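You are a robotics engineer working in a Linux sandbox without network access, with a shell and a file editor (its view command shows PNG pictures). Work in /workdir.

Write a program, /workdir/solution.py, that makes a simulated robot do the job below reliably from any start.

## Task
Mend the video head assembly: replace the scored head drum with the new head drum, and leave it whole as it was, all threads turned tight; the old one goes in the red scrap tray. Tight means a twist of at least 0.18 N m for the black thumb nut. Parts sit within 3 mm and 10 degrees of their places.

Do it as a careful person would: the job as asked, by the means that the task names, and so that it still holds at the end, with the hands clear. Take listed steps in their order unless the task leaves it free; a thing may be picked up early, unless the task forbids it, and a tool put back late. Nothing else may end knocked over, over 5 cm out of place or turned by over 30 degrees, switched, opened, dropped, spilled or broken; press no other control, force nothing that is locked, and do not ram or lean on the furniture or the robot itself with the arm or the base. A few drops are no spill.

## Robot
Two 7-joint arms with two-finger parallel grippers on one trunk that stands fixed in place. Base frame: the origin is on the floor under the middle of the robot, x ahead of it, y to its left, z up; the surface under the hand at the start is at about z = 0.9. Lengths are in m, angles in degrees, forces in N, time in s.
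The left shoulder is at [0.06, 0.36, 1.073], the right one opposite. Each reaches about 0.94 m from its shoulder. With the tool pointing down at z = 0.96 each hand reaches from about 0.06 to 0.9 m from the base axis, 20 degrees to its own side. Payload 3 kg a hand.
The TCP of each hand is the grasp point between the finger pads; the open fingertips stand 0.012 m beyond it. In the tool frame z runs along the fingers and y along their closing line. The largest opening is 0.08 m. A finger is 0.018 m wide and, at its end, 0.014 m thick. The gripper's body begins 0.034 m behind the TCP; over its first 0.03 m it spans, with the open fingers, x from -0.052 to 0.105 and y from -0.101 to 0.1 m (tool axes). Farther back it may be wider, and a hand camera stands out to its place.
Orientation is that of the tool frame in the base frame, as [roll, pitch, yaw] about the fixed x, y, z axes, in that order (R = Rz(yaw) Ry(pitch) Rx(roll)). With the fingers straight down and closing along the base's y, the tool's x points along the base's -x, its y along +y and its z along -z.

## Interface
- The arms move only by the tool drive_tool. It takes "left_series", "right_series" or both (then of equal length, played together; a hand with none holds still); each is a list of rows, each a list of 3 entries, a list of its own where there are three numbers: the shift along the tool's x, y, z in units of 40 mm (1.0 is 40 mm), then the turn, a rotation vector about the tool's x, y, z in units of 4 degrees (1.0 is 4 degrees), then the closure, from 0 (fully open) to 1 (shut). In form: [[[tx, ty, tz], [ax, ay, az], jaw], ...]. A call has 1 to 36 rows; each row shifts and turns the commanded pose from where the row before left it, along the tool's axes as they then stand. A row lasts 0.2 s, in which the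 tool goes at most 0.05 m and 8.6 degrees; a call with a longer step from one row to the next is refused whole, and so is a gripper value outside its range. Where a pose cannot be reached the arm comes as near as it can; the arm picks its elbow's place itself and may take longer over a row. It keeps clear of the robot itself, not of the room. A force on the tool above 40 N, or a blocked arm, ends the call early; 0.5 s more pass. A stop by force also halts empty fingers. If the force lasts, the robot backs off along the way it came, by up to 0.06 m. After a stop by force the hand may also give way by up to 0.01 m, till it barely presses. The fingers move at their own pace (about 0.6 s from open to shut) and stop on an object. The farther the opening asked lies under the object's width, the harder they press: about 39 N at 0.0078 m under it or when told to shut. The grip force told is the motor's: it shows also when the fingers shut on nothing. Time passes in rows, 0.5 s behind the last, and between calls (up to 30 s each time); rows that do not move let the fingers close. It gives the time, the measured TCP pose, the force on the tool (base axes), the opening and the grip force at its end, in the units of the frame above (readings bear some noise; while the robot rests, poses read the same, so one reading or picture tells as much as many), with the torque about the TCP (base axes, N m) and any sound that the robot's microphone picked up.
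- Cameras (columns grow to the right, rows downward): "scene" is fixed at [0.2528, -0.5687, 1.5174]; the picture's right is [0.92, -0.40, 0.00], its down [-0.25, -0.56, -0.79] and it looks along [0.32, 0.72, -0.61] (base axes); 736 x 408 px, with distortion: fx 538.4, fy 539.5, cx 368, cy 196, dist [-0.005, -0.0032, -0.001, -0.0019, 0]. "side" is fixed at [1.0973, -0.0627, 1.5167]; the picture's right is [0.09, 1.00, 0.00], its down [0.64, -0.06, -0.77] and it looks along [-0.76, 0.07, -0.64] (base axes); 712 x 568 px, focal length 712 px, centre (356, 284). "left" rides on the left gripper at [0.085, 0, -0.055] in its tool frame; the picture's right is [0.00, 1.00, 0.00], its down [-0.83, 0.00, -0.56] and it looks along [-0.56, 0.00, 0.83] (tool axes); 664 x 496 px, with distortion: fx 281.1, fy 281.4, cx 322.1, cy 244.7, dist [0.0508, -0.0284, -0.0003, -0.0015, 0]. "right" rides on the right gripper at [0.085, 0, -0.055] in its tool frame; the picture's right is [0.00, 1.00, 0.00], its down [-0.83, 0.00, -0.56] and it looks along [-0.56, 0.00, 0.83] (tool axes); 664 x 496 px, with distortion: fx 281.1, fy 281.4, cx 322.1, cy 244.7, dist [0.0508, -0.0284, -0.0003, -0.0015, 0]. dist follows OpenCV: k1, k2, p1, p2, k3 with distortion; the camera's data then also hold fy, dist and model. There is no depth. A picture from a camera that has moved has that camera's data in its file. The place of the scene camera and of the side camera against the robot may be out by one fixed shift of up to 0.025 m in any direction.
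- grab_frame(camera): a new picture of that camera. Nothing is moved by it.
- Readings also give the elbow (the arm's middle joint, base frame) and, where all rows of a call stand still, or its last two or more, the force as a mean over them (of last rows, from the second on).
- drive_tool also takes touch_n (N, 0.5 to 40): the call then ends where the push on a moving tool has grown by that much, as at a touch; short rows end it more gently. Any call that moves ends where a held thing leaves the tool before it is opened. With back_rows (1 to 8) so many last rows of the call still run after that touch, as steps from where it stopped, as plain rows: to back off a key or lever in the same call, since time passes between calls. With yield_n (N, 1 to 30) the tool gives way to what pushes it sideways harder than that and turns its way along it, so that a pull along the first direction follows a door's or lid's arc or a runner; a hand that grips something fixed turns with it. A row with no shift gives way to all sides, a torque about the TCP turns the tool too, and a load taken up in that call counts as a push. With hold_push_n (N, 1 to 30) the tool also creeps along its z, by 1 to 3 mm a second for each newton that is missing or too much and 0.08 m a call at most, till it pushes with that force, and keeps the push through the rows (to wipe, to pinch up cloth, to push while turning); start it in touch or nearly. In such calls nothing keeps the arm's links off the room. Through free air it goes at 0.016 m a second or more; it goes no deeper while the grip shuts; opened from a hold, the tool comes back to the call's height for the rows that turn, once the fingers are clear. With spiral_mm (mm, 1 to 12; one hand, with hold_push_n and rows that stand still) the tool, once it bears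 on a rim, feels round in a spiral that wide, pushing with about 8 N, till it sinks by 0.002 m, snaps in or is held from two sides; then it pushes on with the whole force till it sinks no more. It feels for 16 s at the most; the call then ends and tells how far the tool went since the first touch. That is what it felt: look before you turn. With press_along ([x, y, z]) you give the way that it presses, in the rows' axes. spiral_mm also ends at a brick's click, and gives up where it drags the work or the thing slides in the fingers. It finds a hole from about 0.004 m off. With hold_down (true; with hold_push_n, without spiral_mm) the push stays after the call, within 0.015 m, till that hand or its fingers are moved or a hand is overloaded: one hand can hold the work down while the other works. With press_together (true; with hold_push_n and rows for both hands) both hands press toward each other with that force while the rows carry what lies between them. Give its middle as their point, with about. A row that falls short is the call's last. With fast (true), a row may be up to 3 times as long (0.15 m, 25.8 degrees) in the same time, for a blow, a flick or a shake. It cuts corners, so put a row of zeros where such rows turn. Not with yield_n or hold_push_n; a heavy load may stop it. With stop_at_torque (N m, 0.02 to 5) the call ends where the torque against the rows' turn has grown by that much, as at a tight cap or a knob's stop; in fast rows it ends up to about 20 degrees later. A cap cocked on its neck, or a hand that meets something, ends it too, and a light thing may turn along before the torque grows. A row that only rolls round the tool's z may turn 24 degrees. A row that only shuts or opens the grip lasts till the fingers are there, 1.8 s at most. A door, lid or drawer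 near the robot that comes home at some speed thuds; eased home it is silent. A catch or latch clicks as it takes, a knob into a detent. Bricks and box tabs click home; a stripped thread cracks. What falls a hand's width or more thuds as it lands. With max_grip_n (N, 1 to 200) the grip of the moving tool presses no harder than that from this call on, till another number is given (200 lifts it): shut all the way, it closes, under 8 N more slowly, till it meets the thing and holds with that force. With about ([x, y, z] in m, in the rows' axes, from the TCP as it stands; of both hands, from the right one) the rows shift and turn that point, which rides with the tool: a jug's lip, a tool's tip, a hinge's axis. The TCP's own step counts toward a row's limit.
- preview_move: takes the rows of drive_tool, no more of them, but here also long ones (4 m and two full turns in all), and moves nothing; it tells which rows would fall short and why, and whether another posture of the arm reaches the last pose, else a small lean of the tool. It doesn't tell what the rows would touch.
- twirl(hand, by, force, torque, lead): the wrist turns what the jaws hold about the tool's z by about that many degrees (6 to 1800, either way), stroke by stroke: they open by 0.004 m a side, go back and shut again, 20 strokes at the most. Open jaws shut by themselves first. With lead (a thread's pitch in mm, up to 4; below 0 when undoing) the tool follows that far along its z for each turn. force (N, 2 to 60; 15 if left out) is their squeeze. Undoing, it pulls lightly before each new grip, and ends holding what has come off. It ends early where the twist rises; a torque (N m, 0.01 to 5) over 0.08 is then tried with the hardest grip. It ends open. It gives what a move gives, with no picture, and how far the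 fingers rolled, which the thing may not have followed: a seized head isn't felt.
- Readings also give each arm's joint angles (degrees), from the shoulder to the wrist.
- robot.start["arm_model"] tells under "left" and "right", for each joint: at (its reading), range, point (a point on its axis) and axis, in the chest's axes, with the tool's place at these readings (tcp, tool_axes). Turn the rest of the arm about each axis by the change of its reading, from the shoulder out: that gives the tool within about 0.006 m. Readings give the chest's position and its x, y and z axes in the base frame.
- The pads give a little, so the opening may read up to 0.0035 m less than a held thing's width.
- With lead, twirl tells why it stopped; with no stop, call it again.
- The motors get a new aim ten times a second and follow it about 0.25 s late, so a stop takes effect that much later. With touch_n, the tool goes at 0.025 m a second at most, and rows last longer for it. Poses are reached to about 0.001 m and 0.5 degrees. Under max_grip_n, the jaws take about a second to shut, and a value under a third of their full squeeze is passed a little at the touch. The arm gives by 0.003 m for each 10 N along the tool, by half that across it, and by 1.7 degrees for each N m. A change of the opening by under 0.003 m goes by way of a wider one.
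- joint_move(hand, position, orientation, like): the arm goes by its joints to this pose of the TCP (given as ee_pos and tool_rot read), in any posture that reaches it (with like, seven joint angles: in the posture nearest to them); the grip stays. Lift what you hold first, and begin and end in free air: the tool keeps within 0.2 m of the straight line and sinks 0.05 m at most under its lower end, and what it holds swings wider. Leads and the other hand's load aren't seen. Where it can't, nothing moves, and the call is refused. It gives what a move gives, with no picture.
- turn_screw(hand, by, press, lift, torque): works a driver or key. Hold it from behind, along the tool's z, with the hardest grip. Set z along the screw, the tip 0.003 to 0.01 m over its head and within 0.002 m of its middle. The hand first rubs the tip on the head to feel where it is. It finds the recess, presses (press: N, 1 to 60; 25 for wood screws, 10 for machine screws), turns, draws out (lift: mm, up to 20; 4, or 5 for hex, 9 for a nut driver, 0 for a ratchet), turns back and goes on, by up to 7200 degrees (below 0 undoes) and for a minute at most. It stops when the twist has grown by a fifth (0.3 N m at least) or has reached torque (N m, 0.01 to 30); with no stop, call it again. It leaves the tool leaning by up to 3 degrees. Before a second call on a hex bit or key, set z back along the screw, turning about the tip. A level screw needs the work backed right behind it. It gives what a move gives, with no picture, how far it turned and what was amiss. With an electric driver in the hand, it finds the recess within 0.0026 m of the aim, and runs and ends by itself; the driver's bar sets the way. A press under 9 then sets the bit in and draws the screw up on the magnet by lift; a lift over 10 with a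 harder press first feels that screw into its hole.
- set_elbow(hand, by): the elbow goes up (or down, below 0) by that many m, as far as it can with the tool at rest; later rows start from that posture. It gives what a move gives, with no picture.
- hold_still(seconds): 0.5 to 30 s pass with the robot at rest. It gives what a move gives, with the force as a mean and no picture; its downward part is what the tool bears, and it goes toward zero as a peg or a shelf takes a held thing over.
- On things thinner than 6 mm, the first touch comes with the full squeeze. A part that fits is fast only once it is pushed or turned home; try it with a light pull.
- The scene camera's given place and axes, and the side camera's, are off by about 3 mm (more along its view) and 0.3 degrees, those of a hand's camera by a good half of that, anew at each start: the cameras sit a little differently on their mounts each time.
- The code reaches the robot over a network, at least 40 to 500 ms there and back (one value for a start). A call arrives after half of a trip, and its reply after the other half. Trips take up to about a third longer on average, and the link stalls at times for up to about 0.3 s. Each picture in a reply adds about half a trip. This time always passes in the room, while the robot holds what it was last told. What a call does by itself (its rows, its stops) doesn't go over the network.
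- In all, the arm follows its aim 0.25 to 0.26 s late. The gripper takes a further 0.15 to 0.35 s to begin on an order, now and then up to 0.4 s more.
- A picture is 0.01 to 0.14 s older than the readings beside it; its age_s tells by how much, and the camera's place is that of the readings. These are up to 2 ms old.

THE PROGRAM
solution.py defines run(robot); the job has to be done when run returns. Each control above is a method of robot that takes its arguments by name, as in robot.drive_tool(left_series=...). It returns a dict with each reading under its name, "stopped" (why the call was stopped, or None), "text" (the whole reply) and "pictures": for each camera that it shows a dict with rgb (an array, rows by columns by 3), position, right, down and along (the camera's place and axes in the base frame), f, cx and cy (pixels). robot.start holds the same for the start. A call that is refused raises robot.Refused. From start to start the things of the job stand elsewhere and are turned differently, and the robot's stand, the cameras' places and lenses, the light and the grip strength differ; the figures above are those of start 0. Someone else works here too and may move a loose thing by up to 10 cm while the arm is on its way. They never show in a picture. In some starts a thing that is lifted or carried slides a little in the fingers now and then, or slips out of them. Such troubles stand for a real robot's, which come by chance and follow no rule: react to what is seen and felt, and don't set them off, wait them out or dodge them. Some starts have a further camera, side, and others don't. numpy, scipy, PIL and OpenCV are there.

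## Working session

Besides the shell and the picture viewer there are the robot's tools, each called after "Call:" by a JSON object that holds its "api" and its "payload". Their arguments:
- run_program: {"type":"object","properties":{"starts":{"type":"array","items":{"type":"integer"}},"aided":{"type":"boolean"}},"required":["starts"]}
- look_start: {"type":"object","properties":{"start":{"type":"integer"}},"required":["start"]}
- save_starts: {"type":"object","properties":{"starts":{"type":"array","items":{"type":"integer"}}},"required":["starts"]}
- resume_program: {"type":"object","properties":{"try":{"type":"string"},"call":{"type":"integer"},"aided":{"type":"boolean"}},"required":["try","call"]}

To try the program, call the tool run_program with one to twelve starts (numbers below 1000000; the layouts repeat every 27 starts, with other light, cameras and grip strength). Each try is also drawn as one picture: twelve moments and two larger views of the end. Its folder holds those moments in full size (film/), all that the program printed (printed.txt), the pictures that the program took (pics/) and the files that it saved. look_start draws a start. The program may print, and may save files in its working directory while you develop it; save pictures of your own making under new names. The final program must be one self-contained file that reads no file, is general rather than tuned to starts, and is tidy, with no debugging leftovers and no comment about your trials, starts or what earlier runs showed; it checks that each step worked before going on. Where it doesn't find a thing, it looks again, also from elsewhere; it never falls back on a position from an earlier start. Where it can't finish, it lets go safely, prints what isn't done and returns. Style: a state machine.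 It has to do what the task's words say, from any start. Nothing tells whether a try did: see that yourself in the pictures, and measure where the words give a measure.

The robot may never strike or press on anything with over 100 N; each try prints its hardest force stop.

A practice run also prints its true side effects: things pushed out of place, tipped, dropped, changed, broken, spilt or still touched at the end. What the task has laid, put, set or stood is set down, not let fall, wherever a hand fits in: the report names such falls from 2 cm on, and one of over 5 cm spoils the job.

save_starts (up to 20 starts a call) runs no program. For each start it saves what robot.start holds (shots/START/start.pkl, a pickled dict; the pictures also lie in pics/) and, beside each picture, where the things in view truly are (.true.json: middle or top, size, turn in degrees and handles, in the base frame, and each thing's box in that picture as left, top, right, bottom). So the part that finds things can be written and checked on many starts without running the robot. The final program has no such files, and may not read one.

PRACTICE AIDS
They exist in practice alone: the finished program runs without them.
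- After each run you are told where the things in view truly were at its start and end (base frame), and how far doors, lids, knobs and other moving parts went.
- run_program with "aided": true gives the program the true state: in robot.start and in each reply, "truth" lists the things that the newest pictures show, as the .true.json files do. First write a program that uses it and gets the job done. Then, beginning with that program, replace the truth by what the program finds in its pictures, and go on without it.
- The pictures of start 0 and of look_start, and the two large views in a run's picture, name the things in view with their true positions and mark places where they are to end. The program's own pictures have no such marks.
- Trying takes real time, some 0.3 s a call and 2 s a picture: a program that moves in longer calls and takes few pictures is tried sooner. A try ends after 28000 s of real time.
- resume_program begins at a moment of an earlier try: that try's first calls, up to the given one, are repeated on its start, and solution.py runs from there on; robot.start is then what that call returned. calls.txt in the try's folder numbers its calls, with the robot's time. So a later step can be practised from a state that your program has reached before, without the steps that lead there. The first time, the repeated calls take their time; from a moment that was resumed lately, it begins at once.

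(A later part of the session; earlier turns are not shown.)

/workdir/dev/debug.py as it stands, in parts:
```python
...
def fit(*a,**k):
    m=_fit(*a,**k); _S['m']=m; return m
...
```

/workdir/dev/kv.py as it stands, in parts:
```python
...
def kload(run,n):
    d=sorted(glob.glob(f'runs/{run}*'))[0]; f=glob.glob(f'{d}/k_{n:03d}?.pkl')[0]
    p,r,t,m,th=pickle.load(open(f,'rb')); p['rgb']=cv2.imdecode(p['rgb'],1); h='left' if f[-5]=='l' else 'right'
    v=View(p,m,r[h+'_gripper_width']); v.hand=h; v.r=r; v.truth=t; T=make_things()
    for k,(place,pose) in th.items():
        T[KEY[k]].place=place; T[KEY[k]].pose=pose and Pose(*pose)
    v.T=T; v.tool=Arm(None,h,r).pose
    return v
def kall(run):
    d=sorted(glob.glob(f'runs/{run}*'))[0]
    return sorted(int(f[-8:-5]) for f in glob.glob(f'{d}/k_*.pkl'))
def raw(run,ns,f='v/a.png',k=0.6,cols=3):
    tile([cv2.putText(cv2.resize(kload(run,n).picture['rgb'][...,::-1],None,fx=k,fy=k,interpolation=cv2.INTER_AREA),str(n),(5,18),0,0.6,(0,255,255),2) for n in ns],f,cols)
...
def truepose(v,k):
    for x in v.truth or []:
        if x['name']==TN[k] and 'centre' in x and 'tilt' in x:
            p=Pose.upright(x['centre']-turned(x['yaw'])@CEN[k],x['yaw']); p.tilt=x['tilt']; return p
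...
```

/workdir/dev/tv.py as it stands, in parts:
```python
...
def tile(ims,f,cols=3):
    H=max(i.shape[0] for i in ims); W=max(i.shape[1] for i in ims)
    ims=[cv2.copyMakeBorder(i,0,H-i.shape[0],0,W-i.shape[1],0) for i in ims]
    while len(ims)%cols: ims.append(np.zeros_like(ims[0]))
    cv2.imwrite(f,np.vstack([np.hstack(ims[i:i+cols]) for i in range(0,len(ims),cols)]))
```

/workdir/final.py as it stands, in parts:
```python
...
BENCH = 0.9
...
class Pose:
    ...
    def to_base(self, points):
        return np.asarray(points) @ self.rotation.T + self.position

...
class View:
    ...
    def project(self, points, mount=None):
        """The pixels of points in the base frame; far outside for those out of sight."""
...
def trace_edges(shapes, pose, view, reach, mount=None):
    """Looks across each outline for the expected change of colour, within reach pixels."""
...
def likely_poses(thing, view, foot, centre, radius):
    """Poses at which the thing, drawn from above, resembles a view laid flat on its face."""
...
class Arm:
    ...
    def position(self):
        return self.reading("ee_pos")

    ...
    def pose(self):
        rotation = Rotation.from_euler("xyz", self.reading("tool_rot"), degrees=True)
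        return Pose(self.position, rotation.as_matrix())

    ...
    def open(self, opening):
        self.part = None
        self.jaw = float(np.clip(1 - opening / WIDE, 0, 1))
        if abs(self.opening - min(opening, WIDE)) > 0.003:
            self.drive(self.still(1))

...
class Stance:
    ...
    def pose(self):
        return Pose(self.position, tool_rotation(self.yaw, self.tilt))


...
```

```bash
cd /workdir && cat lg.py && python3 lg.py 020_start26 | cut -c1-170
```

```text
import sys,re
# compact log: lg.py RUN [from to] ; without a range only the summary lines
import glob
d=glob.glob(f'runs/{sys.argv[1]}')[0] if '_' in sys.argv[1] else sorted(glob.glob(f'runs/{sys.argv[1]}_*'))[0]
lo,hi=(int(sys.argv[2]),int(sys.argv[3])) if len(sys.argv)>2 else (0,-1)
n=0;t=0
for l in open(d+'/log.txt'):
    l=l.rstrip(); m=re.match(r'  (\d+) ',l)
    if m:
        n=int(m[1]); mt=re.search(r't=([\d.]+)',l); t=mt[1] if mt else t
        if lo<=n<=hi: print(l.replace(', ',',')[:260])
    elif hi<0 or lo<=n<=hi: print(l[:200]+(f'   [{n} t={t}]' if l.startswith('==') else ''))
== survey brush arm   [0 t=0]
== take_off brush arm   [6 t=5.2]
  GRASP left [563.5 -37.9 996.5] yaw=-82 tilt=0 cost=1.56
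  LOC stand 0.79/768 err=[0.9 2.6 0. ] yaw=0.3 lean=0.0/0
  CAL 0.89 [-1.7  0.3  2.6] err=[ 0.5 -0.1  0. ] yaw=0.4 lean=0.0/0 edge=0.488
  GRASP left [562.2 -37.6 996.5] yaw=-83 tilt=0 cost=0.54
  LOC stand 0.91/723 err=[ 0.5 -0.3  0. ] yaw=0.3 lean=0.0/0
== park brush arm   [24 t=46.6]
  SPOT left [636.  64. 916.] yaw=-83 tilt=0 cost=0.51
  HOLD False brush arm believed err=[-0.3 -0.3 -0.6] yaw=0.3 lean=0.5/0 last 0.83/121 err=[0.3 0.3 0.3] yaw=0.7 lean=0.5/0
  LOC brush arm 0.95/151 err=[-0.1  0.2  0. ] yaw=0.9 lean=0.0/0
== take_off thumb nut   [32 t=57.7]
  GRASP left [568.9 -89.3 993.5] yaw=-83 tilt=0 cost=0.98
  LOC stand 0.95/630 err=[ 0.4 -0.5  0. ] yaw=0.2 lean=0.0/0
== park thumb nut   [44 t=262.9]
  SPOT left [572.  144.  915.4] yaw=57 tilt=0 cost=0.76
  !! park: Setback the thumb nut slipped out of the fingers
== find thumb nut   [47 t=268.4]
  (hook sits_on_stand failed: <lambda>() takes 4 positional arguments but 5 were given)
  (hook sits_on_stand failed: <lambda>() takes 4 positional arguments but 5 were given)
  (hook sits_on_stand failed: <lambda>() takes 4 positional arguments but 5 were given)
== take_off flywheel   [50 t=273.4]
  GRASP left [568.8 -89.4 981.5] yaw=-63 tilt=0 cost=0.93
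  LOC stand 0.94/634 err=[ 0.7 -0.5  0. ] yaw=0.3 lean=0.0/0
== park flywheel   [61 t=291.1]
  SPOT left [571.9 144.2 916.4] yaw=-63 tilt=0 cost=0.74
  HOLD False flywheel believed err=[ 0.3 -0.9 -0.4] yaw=0.4 lean=0.1/0 last 0.88/97 err=[ 0.1 -0.2 -0. ] yaw=0.2 lean=0.1/0
  LOC flywheel 0.86/107 err=[-0.2  0.1  0. ] yaw=0.3 lean=0.0/0
== take_off scored drum   [69 t=302.6]
  GRASP right [569.  -89.5 965.5] yaw=57 tilt=0 cost=1.52
  LOC stand 0.96/592 err=[1.9 1.  0. ] yaw=0.4 lean=0.0/0
  CAL 0.97 [-0.8 -1.4 -2.5] err=[ 0.2 -0.3  0. ] yaw=0.3 lean=0.0/0 edge=0.488
  GRASP right [568.6 -89.3 965.5] yaw=97 tilt=0 cost=0.56
  LOC stand 0.97/599 err=[ 0.2 -0.4  0. ] yaw=0.4 lean=0.0/0
== scrap scored drum   [88 t=336.6]
  HOLD False scored drum believed err=[-0.7  0.6  3.1] yaw=0.1 lean=0.4/1 last 0.94/155 err=[ 0.3 -1.1  0.4] yaw=-3.6 lean=0.4/1
  LOC scrap tray 0.91/164 err=[ 0.7 -0.3  0. ] yaw=0.2 lean=0.0/0
  GOAL right [ 713.6 -262.2  919.5] yaw=-47 tilt=0 cost=0.12
  LOC scored drum 1.00/155 err=[ 0.2 -0.1  0. ] yaw=0.2 lean=0.0/0
== pick_up new drum   [97 t=349.9]
  GRASP right [ 765.5 -101.7  915.5] yaw=-50 tilt=0 cost=1.21
  LOC new drum 0.99/155 err=[ 0. -0.  0.] yaw=-0.0 lean=0.0/0
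  LOC new drum 0.95/155 err=[ 0.2 -0.4  0. ] yaw=-0.2 lean=0.0/0
== install new drum   [108 t=365.2]
  HOLD False new drum believed err=[ 0.5 -0.9 -0.4] yaw=-0.2 lean=0.6/1 last 1.00/155 err=[ 0.5 -0.9 -0.4] yaw=0.6 lean=0.6/1
  LOC stand 1.00/448 err=[ 0.2 -0.4  0. ] yaw=0.3 lean=0.0/0
  GOAL right [568.9 -89.4 965.2] yaw=-53 tilt=0 cost=0.64
== confirm new drum   [120 t=385.6]
  LOC stand 0.96/610 err=[-0.  -0.4  0. ] yaw=0.3 lean=0.0/0
  SITS new drum True 0.87/155 err=[-0.2 -0.6 -0.4] yaw=0.3 lean=0.0/0
== pick_up flywheel   [121 t=385.6]
  GRASP right [570.8 145.1 915.5] yaw=-33 tilt=0 cost=0.06
  LOC flywheel 0.91/107 err=[-0.8  0.   0. ] yaw=0.4 lean=0.0/0
  LOC flywheel 0.94/107 err=[-0.5 -0.2  0. ] yaw=0.4 lean=0.0/0
== install flywheel   [132 t=400.7]
  !! install: Setback the flywheel slipped out of the fingers
== find flywheel   [134 t=404.6]
  (hook sits_on_stand failed: <lambda>() takes 4 positional arguments but 5 were given)
  (hook sits_on_stand failed: <lambda>() takes 4 positional arguments but 5 were given)
  (hook sits_on_stand failed: <lambda>() takes 4 positional arguments but 5 were given)
== pick_up flywheel   [139 t=415.8]
  GRASP left [571.4  93.4 915.5] yaw=-30 tilt=0 cost=0.01
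  LOC flywheel 0.93/107 err=[-0.2 -0.4  0. ] yaw=89.2 lean=0.0/0
  LOC flywheel 0.93/101 err=[ 0.2 -0.7  0. ] yaw=89.0 lean=0.0/0
== install flywheel   [149 t=431.1]
  HOLD False flywheel believed err=[-0.8 -1.1 -0.3] yaw=89.4 lean=0.3/0 last 0.70/97 err=[ 0.4 -0.3  0.3] yaw=89.5 lean=0.3/0
  LOC stand 0.98/507 err=[ 0.8 -0.6  0. ] yaw=0.4 lean=0.0/0
  GOAL left [569.  -90.  981.4] yaw=-113 tilt=-0 cost=0.89
== confirm flywheel   [161 t=450.3]
  LOC stand 0.86/550 err=[ 0.6 -0.5  0. ] yaw=0.4 lean=0.0/0
  SITS flywheel True 0.79/107 err=[0.9 0.9 0.7] yaw=89.4 lean=0.0/0
== pick_up thumb nut   [162 t=450.3]
  GRASP left [634.3  -4.2 915.5] yaw=-130 tilt=0 cost=0.15
  LOC thumb nut 0.00/52 err=[1.9 1.5 0. ] yaw=-64.0 lean=0.0/180
  !! locate: Setback the thumb nut is not where it was
  !! pick_up: Setback the thumb nut is not where it was
== find thumb nut   [170 t=459.7]
  (hook sits_on_stand failed: <lambda>() takes 4 positional arguments but 5 were given)
  (hook sits_on_stand failed: <lambda>() takes 4 positional arguments but 5 were given)
  (hook sits_on_stand failed: <lambda>() takes 4 positional arguments but 5 were given)
== pick_up thumb nut   [175 t=472.9]
  GRASP right [634.9  -6.9 915.5] yaw=220 tilt=0 cost=0.87
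  LOC thumb nut 0.00/44 err=[2.2 1.3 0. ] yaw=-63.9 lean=0.0/180
  !! locate: Setback the thumb nut is not where it was
  !! pick_up: Setback the thumb nut is not where it was
== find thumb nut   [183 t=488.8]
  (hook sits_on_stand failed: <lambda>() takes 4 positional arguments but 5 were given)
  (hook sits_on_stand failed: <lambda>() takes 4 positional arguments but 5 were given)
  (hook sits_on_stand failed: <lambda>() takes 4 positional arguments but 5 were given)
== pick_up thumb nut   [187 t=496.8]
  GRASP right [634.   -6.6 915.5] yaw=220 tilt=0 cost=1.01
  LOC thumb nut 0.00/43 err=[1.9 1.1 0. ] yaw=-64.0 lean=0.0/180
  !! locate: Setback the thumb nut is not where it was
  !! pick_up: Setback the thumb nut is not where it was
== find thumb nut   [195 t=511.7]
  (hook sits_on_stand failed: <lambda>() takes 4 positional arguments but 5 were given)
  (hook sits_on_stand failed: <lambda>() takes 4 positional arguments but 5 were given)
  (hook sits_on_stand failed: <lambda>() takes 4 positional arguments but 5 were given)
== pick_up thumb nut   [199 t=519.8]
  GRASP right [634.9  -6.8 915.5] yaw=220 tilt=0 cost=0.87
  LOC thumb nut 0.00/45 err=[2.1 1.1 0. ] yaw=-64.0 lean=0.0/180
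  !! locate: Setback the thumb nut is not where it was
  !! pick_up: Setback the thumb nut is not where it was
== find thumb nut   [207 t=537.0]
  (hook sits_on_stand failed: <lambda>() takes 4 positional arguments but 5 were given)
  (hook sits_on_stand failed: <lambda>() takes 4 positional arguments but 5 were given)
  (hook sits_on_stand failed: <lambda>() takes 4 positional arguments but 5 were given)
== pick_up thumb nut   [211 t=545.2]
  GRASP right [634.6  -6.7 915.5] yaw=220 tilt=0 cost=0.87
  LOC thumb nut 0.00/42 err=[1.7 0.9 0. ] yaw=-64.0 lean=0.0/180
  !! locate: Setback the thumb nut is not where it was
  !! pick_up: Setback the thumb nut is not where it was
== find thumb nut   [219 t=560.9]
  (hook sits_on_stand failed: <lambda>() takes 4 positional arguments but 5 were given)
  (hook sits_on_stand failed: <lambda>() takes 4 positional arguments but 5 were given)
  (hook sits_on_stand failed: <lambda>() takes 4 positional arguments but 5 were given)
== pick_up thumb nut   [223 t=568.9]
  GRASP right [634.2  -6.4 915.5] yaw=220 tilt=0 cost=1.01
  LOC thumb nut 0.00/20 err=[2.3 1.4 0. ] yaw=-63.9 lean=0.0/180
  !! locate: Setback the thumb nut is not where it was
  !! pick_up: Setback the thumb nut is not where it was
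== find thumb nut   [231 t=584.8]
  (hook sits_on_stand failed: <lambda>() takes 4 positional arguments but 5 were given)
  (hook sits_on_stand failed: <lambda>() takes 4 positional arguments but 5 were given)
  (hook sits_on_stand failed: <lambda>() takes 4 positional arguments but 5 were given)
== pick_up thumb nut   [236 t=593.5]
  GRASP right [634.8  -6.7 915.5] yaw=220 tilt=0 cost=0.87
  LOC thumb nut 0.00/43 err=[2.6 1.2 0. ] yaw=-63.9 lean=0.0/180
  !! locate: Setback the thumb nut is not where it was
  !! pick_up: Setback the thumb nut is not where it was
== find thumb nut   [244 t=609.0]
  (hook sits_on_stand failed: <lambda>() takes 4 positional arguments but 5 were given)
  (hook sits_on_stand failed: <lambda>() takes 4 positional arguments but 5 were given)
  (hook sits_on_stand failed: <lambda>() takes 4 positional arguments but 5 were given)
== pick_up thumb nut   [248 t=616.9]
  GRASP right [634.5  -6.8 915.5] yaw=220 tilt=0 cost=0.87
  LOC thumb nut 0.00/22 err=[2.  1.1 0. ] yaw=-64.0 lean=0.0/180
  !! locate: Setback the thumb nut is not where it was
  !! pick_up: Setback the thumb nut is not where it was
== give_up thumb nut   [256 t=632.1]
cpu 32.407853514
```

```bash
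cd /workdir && cat dev/kv.py; python3 lg.py 020_start8 | cut -c1-170 | tail -50
```

```text
import pickle,time,sys,glob,copy
exec(open('final.py').read())
np.set_printoptions(precision=1,suppress=True,linewidth=200)
src=open('dev/tv.py').read(); exec(src[src.index('def overlay'):])
KEY={'stand':'stand','scrap tray':'tray','new drum':'new','scored drum':'old','flywheel':'flywheel','thumb nut':'nut','brush arm':'brush'}
def kload(run,n):
    d=sorted(glob.glob(f'runs/{run}*'))[0]; f=glob.glob(f'{d}/k_{n:03d}?.pkl')[0]
    p,r,t,m,th=pickle.load(open(f,'rb')); p['rgb']=cv2.imdecode(p['rgb'],1); h='left' if f[-5]=='l' else 'right'
    v=View(p,m,r[h+'_gripper_width']); v.hand=h; v.r=r; v.truth=t; T=make_things()
    for k,(place,pose) in th.items():
        T[KEY[k]].place=place; T[KEY[k]].pose=pose and Pose(*pose)
    v.T=T; v.tool=Arm(None,h,r).pose
    return v
def kall(run):
    d=sorted(glob.glob(f'runs/{run}*'))[0]
    return sorted(int(f[-8:-5]) for f in glob.glob(f'{d}/k_*.pkl'))
def raw(run,ns,f='v/a.png',k=0.6,cols=3):
    tile([cv2.putText(cv2.resize(kload(run,n).picture['rgb'][...,::-1],None,fx=k,fy=k,interpolation=cv2.INTER_AREA),str(n),(5,18),0,0.6,(0,255,255),2) for n in ns],f,cols)
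TN={'stand':'video head stand','tray':'red scrap tray','new':'new head drum','old':'scored head drum','flywheel':'brass flywheel disc','nut':'black thumb nut','brush':'orange brush arm'}
CEN={'stand':[-0.003,0,0.046],'brush':[0.0235,0,0.01],'tray':[0,0,0.012],'nut':[0,0,0.007],'new':[0,0,.008],'old':[0,0,.008],'flywheel':[0,0,.006]}
def truepose(v,k):
    for x in v.truth or []:
        if x['name']==TN[k] and 'centre' in x and 'tilt' in x:
            p=Pose.upright(x['centre']-turned(x['yaw'])@CEN[k],x['yaw']); p.tilt=x['tilt']; return p
def wide(v): 
    w=View(v.picture,v.mount,v.r[v.hand+'_gripper_width']+0.014); return w
  HOLD False thumb nut believed err=[-0.1  0.6 -0. ] yaw=-8.5 lean=0.4/0 last 0.92/52 err=[-0.2 -0.5 -1.3] yaw=-8.2 lean=0.4/0
  LOC stand 0.80/549 err=[0.6 0.2 0. ] yaw=-0.5 lean=0.0/0
  GOAL left [707.3 -40.5 993.2] yaw=-108 tilt=0 cost=1.01
== confirm thumb nut   [177 t=624.5]
  LOC stand 0.89/608 err=[0.4 0.  0. ] yaw=-0.5 lean=0.0/0
  SITS thumb nut True 1.00/52 err=[ 0.  -1.  -2.3] yaw=-133.5 lean=0.0/0
== pick_up brush arm   [178 t=624.5]
  GRASP left [ 604.  -159.6  915.5] yaw=-78 tilt=0 cost=0.04
  LOC brush arm 0.88/151 err=[-0.1  0.5  0. ] yaw=0.0 lean=0.0/0
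  LOC brush arm 0.94/128 err=[-0.4  1.4  0. ] yaw=0.4 lean=0.0/0
== install brush arm   [189 t=638.0]
  HOLD False brush arm believed err=[ 0.3  1.3 -0. ] yaw=0.4 lean=0.5/0 last 0.85/123 err=[-0.   3.   1.4] yaw=0.2 lean=0.5/0
  LOC stand 0.96/469 err=[0.6 0.2 0. ] yaw=-0.6 lean=0.0/0
  GOAL left [696.   10.5 996.4] yaw=-78 tilt=-0 cost=0.56
== confirm brush arm   [197 t=652.7]
  LOC stand 0.88/611 err=[0.7 0.2 0. ] yaw=-0.7 lean=0.0/0
  SITS brush arm True 0.72/151 err=[-0.5  0.1 -0.5] yaw=-1.2 lean=0.0/0
== inspect   [198 t=652.7]
  !! locate: Setback the scrap tray is not where it was
  !! inspect: Setback the scrap tray is not where it was
== find   [203 t=664.1]
== inspect   [222 t=706.4]
  !! locate: Setback the scrap tray is not where it was
  !! inspect: Setback the scrap tray is not where it was
== find   [224 t=710.9]
== inspect   [243 t=753.1]
  !! locate: Setback the scrap tray is not where it was
  !! inspect: Setback the scrap tray is not where it was
== find   [245 t=757.5]
== inspect   [264 t=799.6]
  !! locate: Setback the scrap tray is not where it was
  !! inspect: Setback the scrap tray is not where it was
== find   [266 t=804.0]
== inspect   [285 t=845.5]
  !! locate: Setback the scrap tray is not where it was
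  !! inspect: Setback the scrap tray is not where it was
== find   [287 t=849.9]
== inspect   [306 t=892.0]
  !! locate: Setback the scrap tray is not where it was
  !! inspect: Setback the scrap tray is not where it was
== find   [308 t=896.5]
== inspect   [327 t=938.2]
  !! locate: Setback the scrap tray is not where it was
  !! inspect: Setback the scrap tray is not where it was
== find   [329 t=942.7]
== inspect   [348 t=985.0]
  !! locate: Setback the scrap tray is not where it was
  !! inspect: Setback the scrap tray is not where it was
== give_up   [350 t=990.2]
cpu 78.744694985
```

```bash
cd /workdir && sed -i "s/lambda s,r,t,v:_log(f\"  SITS/lambda s,r,t,v,*a:a or _log(f\"  SITS/" dev/debug.py && python3 lg.py 020_start26 40 50 && python3 - <<'E'
exec(open('dev/kv.py').read())
print(kall('020_start26'))
a=kall('020_start26')
ns=[n for n in a if 47<=n<=50 or 162<=n<=176]
print(ns)
raw('020_start26',ns[:6],k=0.8,cols=3)
E
```

```text
  40 t=135.2 twirl by=-1080.0 lead=-1.25 force=50 p=[0.5684,-0.0892,0.9959] r=[-179.3,-0.4,-123.2] F=[-0.6,-0.1,0.3] w=0.0384 fingers rolled: -860.0 | strokes: 6
  41 t=199.5 twirl by=-1080.0 lead=-1.25 force=50 p=[0.5686,-0.089,0.9988] r=[-179.6,0.0,-123.0] F=[-0.6,0.8,-0.7] w=0.0384 fingers rolled: -720.0 | strokes: 5
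  42 t=260.2 twirl by=-1080.0 lead=-1.25 force=50 p=[0.5689,-0.0889,1.0049] r=[-179.6,0.3,-122.5] F=[0.1,-0.5,-0.2] w=0.0244 fingers rolled: -720.0 | strokes: 5 | stopped: it has come off its thread and is still held
  43 t=261.5 drive left_=1 max_g=30 p=[0.5689,-0.0889,1.0048] r=[-179.6,0.3,-122.5] F=[-0.9,0.4,-0.5] w=0.0248
  44 t=262.9 drive left_=4 touch=15 p=[0.5682,-0.0878,1.0207] r=[179.9,0.2,-122.6] F=[0.6,0.3,-0.7] w=0.0248
== park thumb nut   [44 t=262.9]
  SPOT left [572.  144.  915.4] yaw=57 tilt=0 cost=0.76
  45 t=263.9 drive left_=1 p=[0.5685,-0.0879,1.0235] r=[180.0,0.2,-122.6] F=[0.8,-0.7,0.4] w=0.0248
  46 t=266.8 drive left_=13 p=[0.5701,0.0843,0.9652] r=[180.0,0.0,-122.3] F=[0.0,1.2,0.1] w=0.0052 heard: thud | stopped in row 12 (left hand): the held thing left the tool; the commanded pose is now the measured one
  47 t=268.4 hold_ secon=1.0 p=[0.5695,0.0828,0.9655] r=[180.0,0.0,-122.4] F=[0.0,-0.2,-0.3] w=0.0
  !! park: Setback the thumb nut slipped out of the fingers
== find thumb nut   [47 t=268.4]
  48 t=269.8 drive left_=1 p=[0.5695,0.0828,0.9654] r=[180.0,0.0,-122.4] F=[0.3,1.0,0.2] w=0.0799
  49 t=273.4 drive left_=14 p=[0.5668,0.0823,1.0595] r=[-179.8,-0.1,151.6] F=[0.6,0.6,-0.1] w=0.0799
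  50 look left
  (hook sits_on_stand failed: <lambda>() takes 4 positional arguments but 5 were given)
  (hook sits_on_stand failed: <lambda>() takes 4 positional arguments but 5 were given)
  (hook sits_on_stand failed: <lambda>() takes 4 positional arguments but 5 were given)
== take_off flywheel   [50 t=273.4]
  GRASP left [568.8 -89.4 981.5] yaw=-63 tilt=0 cost=0.93
[2, 3, 5, 6, 9, 11, 13, 16, 27, 32, 35, 50, 53, 64, 69, 73, 75, 77, 80, 91, 97, 102, 105, 111, 121, 124, 127, 139, 143, 146, 152, 162, 166, 169, 175, 179, 182, 187, 191, 194, 199, 203, 206, 211, 215, 218, 223, 227, 230, 236, 240, 243, 248, 252, 255]
[50, 162, 166, 169, 175]
```

View /workdir/v/a.png

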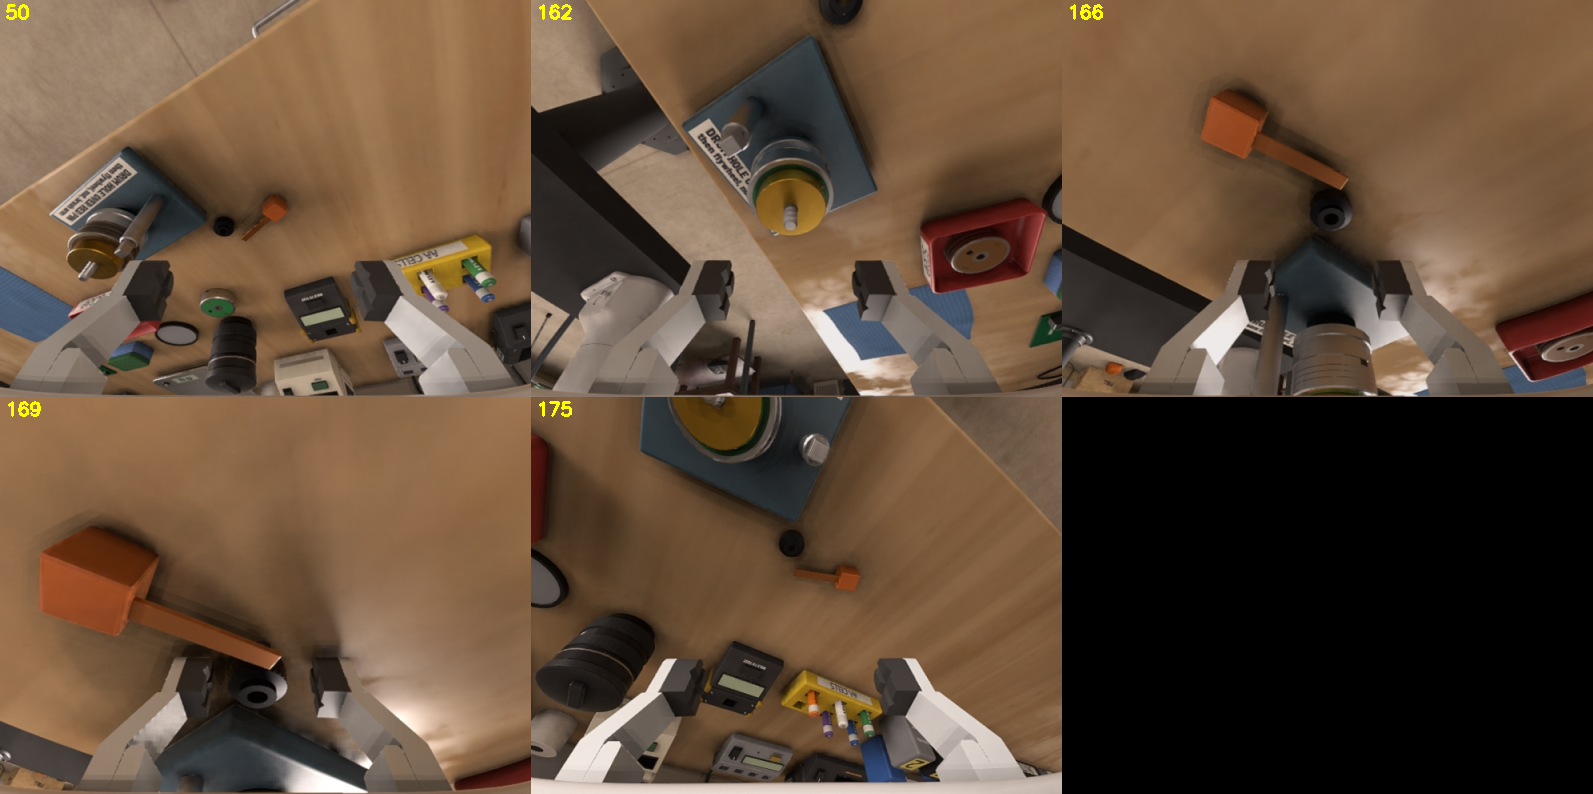

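```bash
cd /workdir && python3 - <<'E'
exec(open('dev/kv.py').read())
a=kall('020_start8')
ns=[n for n in a if 198<=n<=224]
print(ns)
out=[]
for n in [ns[0],ns[-1]]+[n for n in a if 60<n<110]:
    v=kload('020_start8',n); t=v.T['tray']
    tp=truepose(v,'tray')
    m=fit(t.shapes,t.pose,[v]); print(n,v.hand,round(m.share,2),m.shown,tp and (t.pose.position-tp.position)*1000,tp and (m.pose.position-tp.position)*1000)
raw('020_start8',ns[:6],k=0.7,cols=3)
E
```

```text
[198, 203, 206, 208, 210, 212, 214, 216, 218, 220, 222, 224]
198 left 0.5 84 [-3.3  0.7  0. ] [-3.4  1.   0. ]
224 right 0.37 256 [-7.7 38.6  0. ] [-7.7 39.   0. ]
69 left 0.88 68 [-3.2  0.7  0. ] [-2.5  0.3  0. ]
74 left 0.83 99 [-3.2  0.7  0. ] [-3.1  0.3  0. ]
78 right 0.91 256 [-3.2  0.7  0. ] [0.8 3.6 0. ]
80 right 0.72 196 [-3.2  0.7  0. ] [-1.5  0.1  0. ]
82 right 0.52 22 [-3.2  0.7  0. ] [ 0.1 -1.8  0. ]
86 right 0.0 11 [-3.2  0.7  0. ] [-3.2  0.7  0. ]
96 right 0.59 228 [-3.2  0.7  0. ] [-3.3  0.7  0. ]
102 right 0.71 242 [-3.3  0.7  0. ] [-3.5  0.1  0. ]
107 left 0.0 0 None None
```

View /workdir/v/a.png

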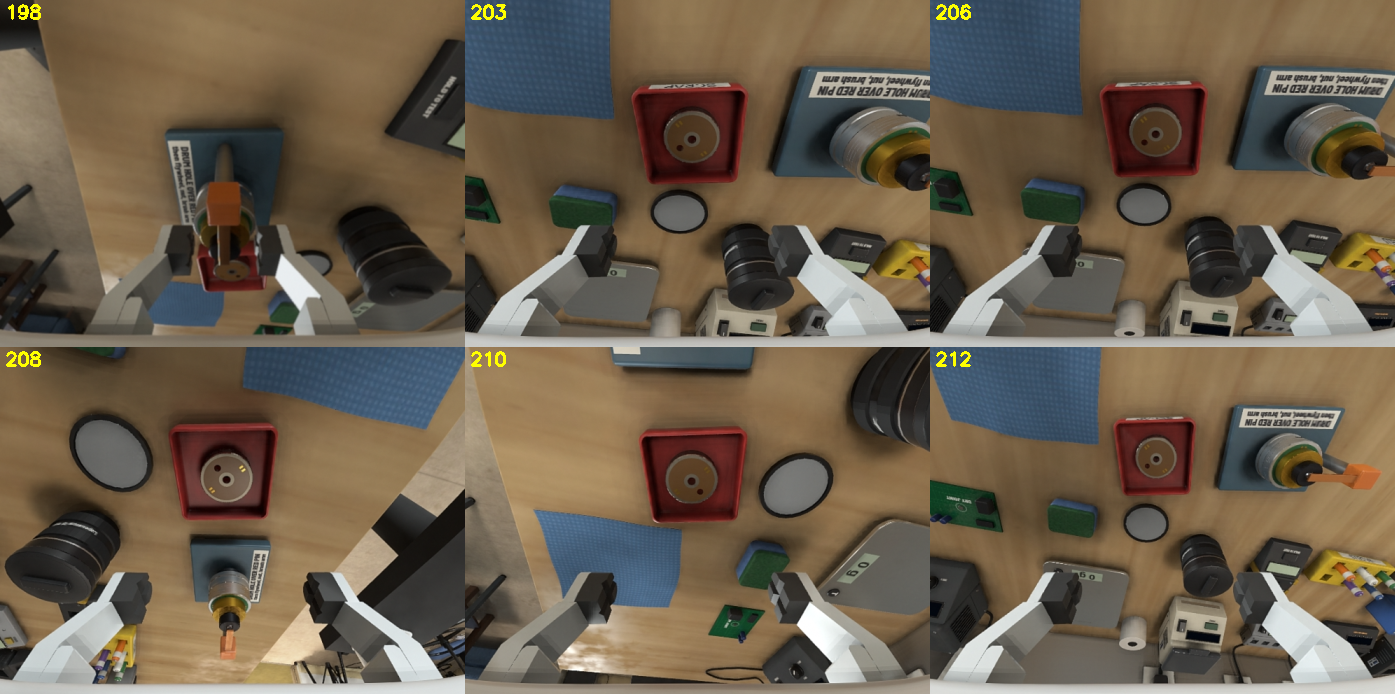

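```bash
cd /workdir && sed -n '/def overlay/,$p' dev/tv.py; python3 - <<'E'
exec(open('dev/kv.py').read())
out=[]
for n in [203,208,210,96]:
    v=kload('020_start8',n); t=v.T['tray']
    tp=truepose(v,'tray')
    m=fit(t.shapes,t.pose,[v]); m2=fit(t.shapes,tp,[v])
    print(n,v.hand,round(m.share,2),m.shown,(t.pose.position-tp.position)*1000,(m.pose.position-tp.position)*1000,round(m2.share,2),(m2.pose.position-tp.position)*1000, v.mount*1000)
    print([ (p.position-tp.position)*1000 for p in likely_poses(t,v,BENCH,tp.position,0.15)])
    im=np.uint8(np.clip(v.rgb,0,255))[...,::-1].copy(); c=v.project(tp.position[None])[0].astype(int)
    im=cv2.resize(im,None,fx=3,fy=3)
    pts,normal,pix,found=trace_edges(t.shapes,tp,v,5)
    for p in v.project(tp.to_base(pts)): cv2.circle(im,tuple(np.int32((p+0.33)*3)),1,(255,255,0),-1)
    for p in pix[found]: cv2.circle(im,tuple(np.int32((p+0.33)*3)),1,(0,255,0),-1)
    out.append(im[max(0,c[1]*3-330):c[1]*3+330,c[0]*3-330:c[0]*3+330])
tile(out,'v/a.png',2)
E
```

```text
def overlay(shapes,pose,view,k=3,pad=15):
    pts,n,px,ok=trace_edges(shapes,pose,view,2); m=view.project(pose.to_base(pts))
    lo=np.maximum(m.min(0)-pad,0).astype(int); hi=(m.max(0)+pad).astype(int)
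    im=cv2.resize(view.picture['rgb'][lo[1]:hi[1],lo[0]:hi[0],::-1],None,fx=k,fy=k,interpolation=cv2.INTER_CUBIC)
    for a,b,o in zip(m,px,ok):
        cv2.circle(im,tuple(((a-lo+0.5)*k-0.5).round().astype(int)),1,(0,255,0) if o and np.linalg.norm(a-b)<1.3 else (0,0,255),-1)
    return im
def tile(ims,f,cols=3):
    H=max(i.shape[0] for i in ims); W=max(i.shape[1] for i in ims)
    ims=[cv2.copyMakeBorder(i,0,H-i.shape[0],0,W-i.shape[1],0) for i in ims]
    while len(ims)%cols: ims.append(np.zeros_like(ims[0]))
    cv2.imwrite(f,np.vstack([np.hstack(ims[i:i+cols]) for i in range(0,len(ims),cols)]))
203 right 0.48 256 [-3.3  0.7  0. ] [1.9 2.5 0. ] 0.48 [1.9 2.5 0. ] [-1.1  1.3  0.1 -0.8  0.9  1.3]
[array([5.1, 1.6, 0. ])]
208 right 0.85 256 [-3.3  0.7  0. ] [1.7 0.5 0. ] 0.85 [1.7 0.5 0. ] [-1.1  1.3  0.1 -0.8  0.9  1.3]
[array([-1.8,  5.1,  0. ]), array([ 46.4, -43.2,   0. ])]
210 right 0.78 256 [-3.3  0.7  0. ] [1.5 0.9 0. ] 0.78 [1.5 0.9 0. ] [-1.1  1.3  0.1 -0.8  0.9  1.3]
[array([ 1.6, -1.8,  0. ])]
96 right 0.59 228 [-3.2  0.7  0. ] [-3.3  0.7  0. ] 0.65 [0.5 1.8 0. ] [-1.1  1.3  0.1 -0.8  0.9  1.3]
[array([ 12., -19.,   0.])]
```

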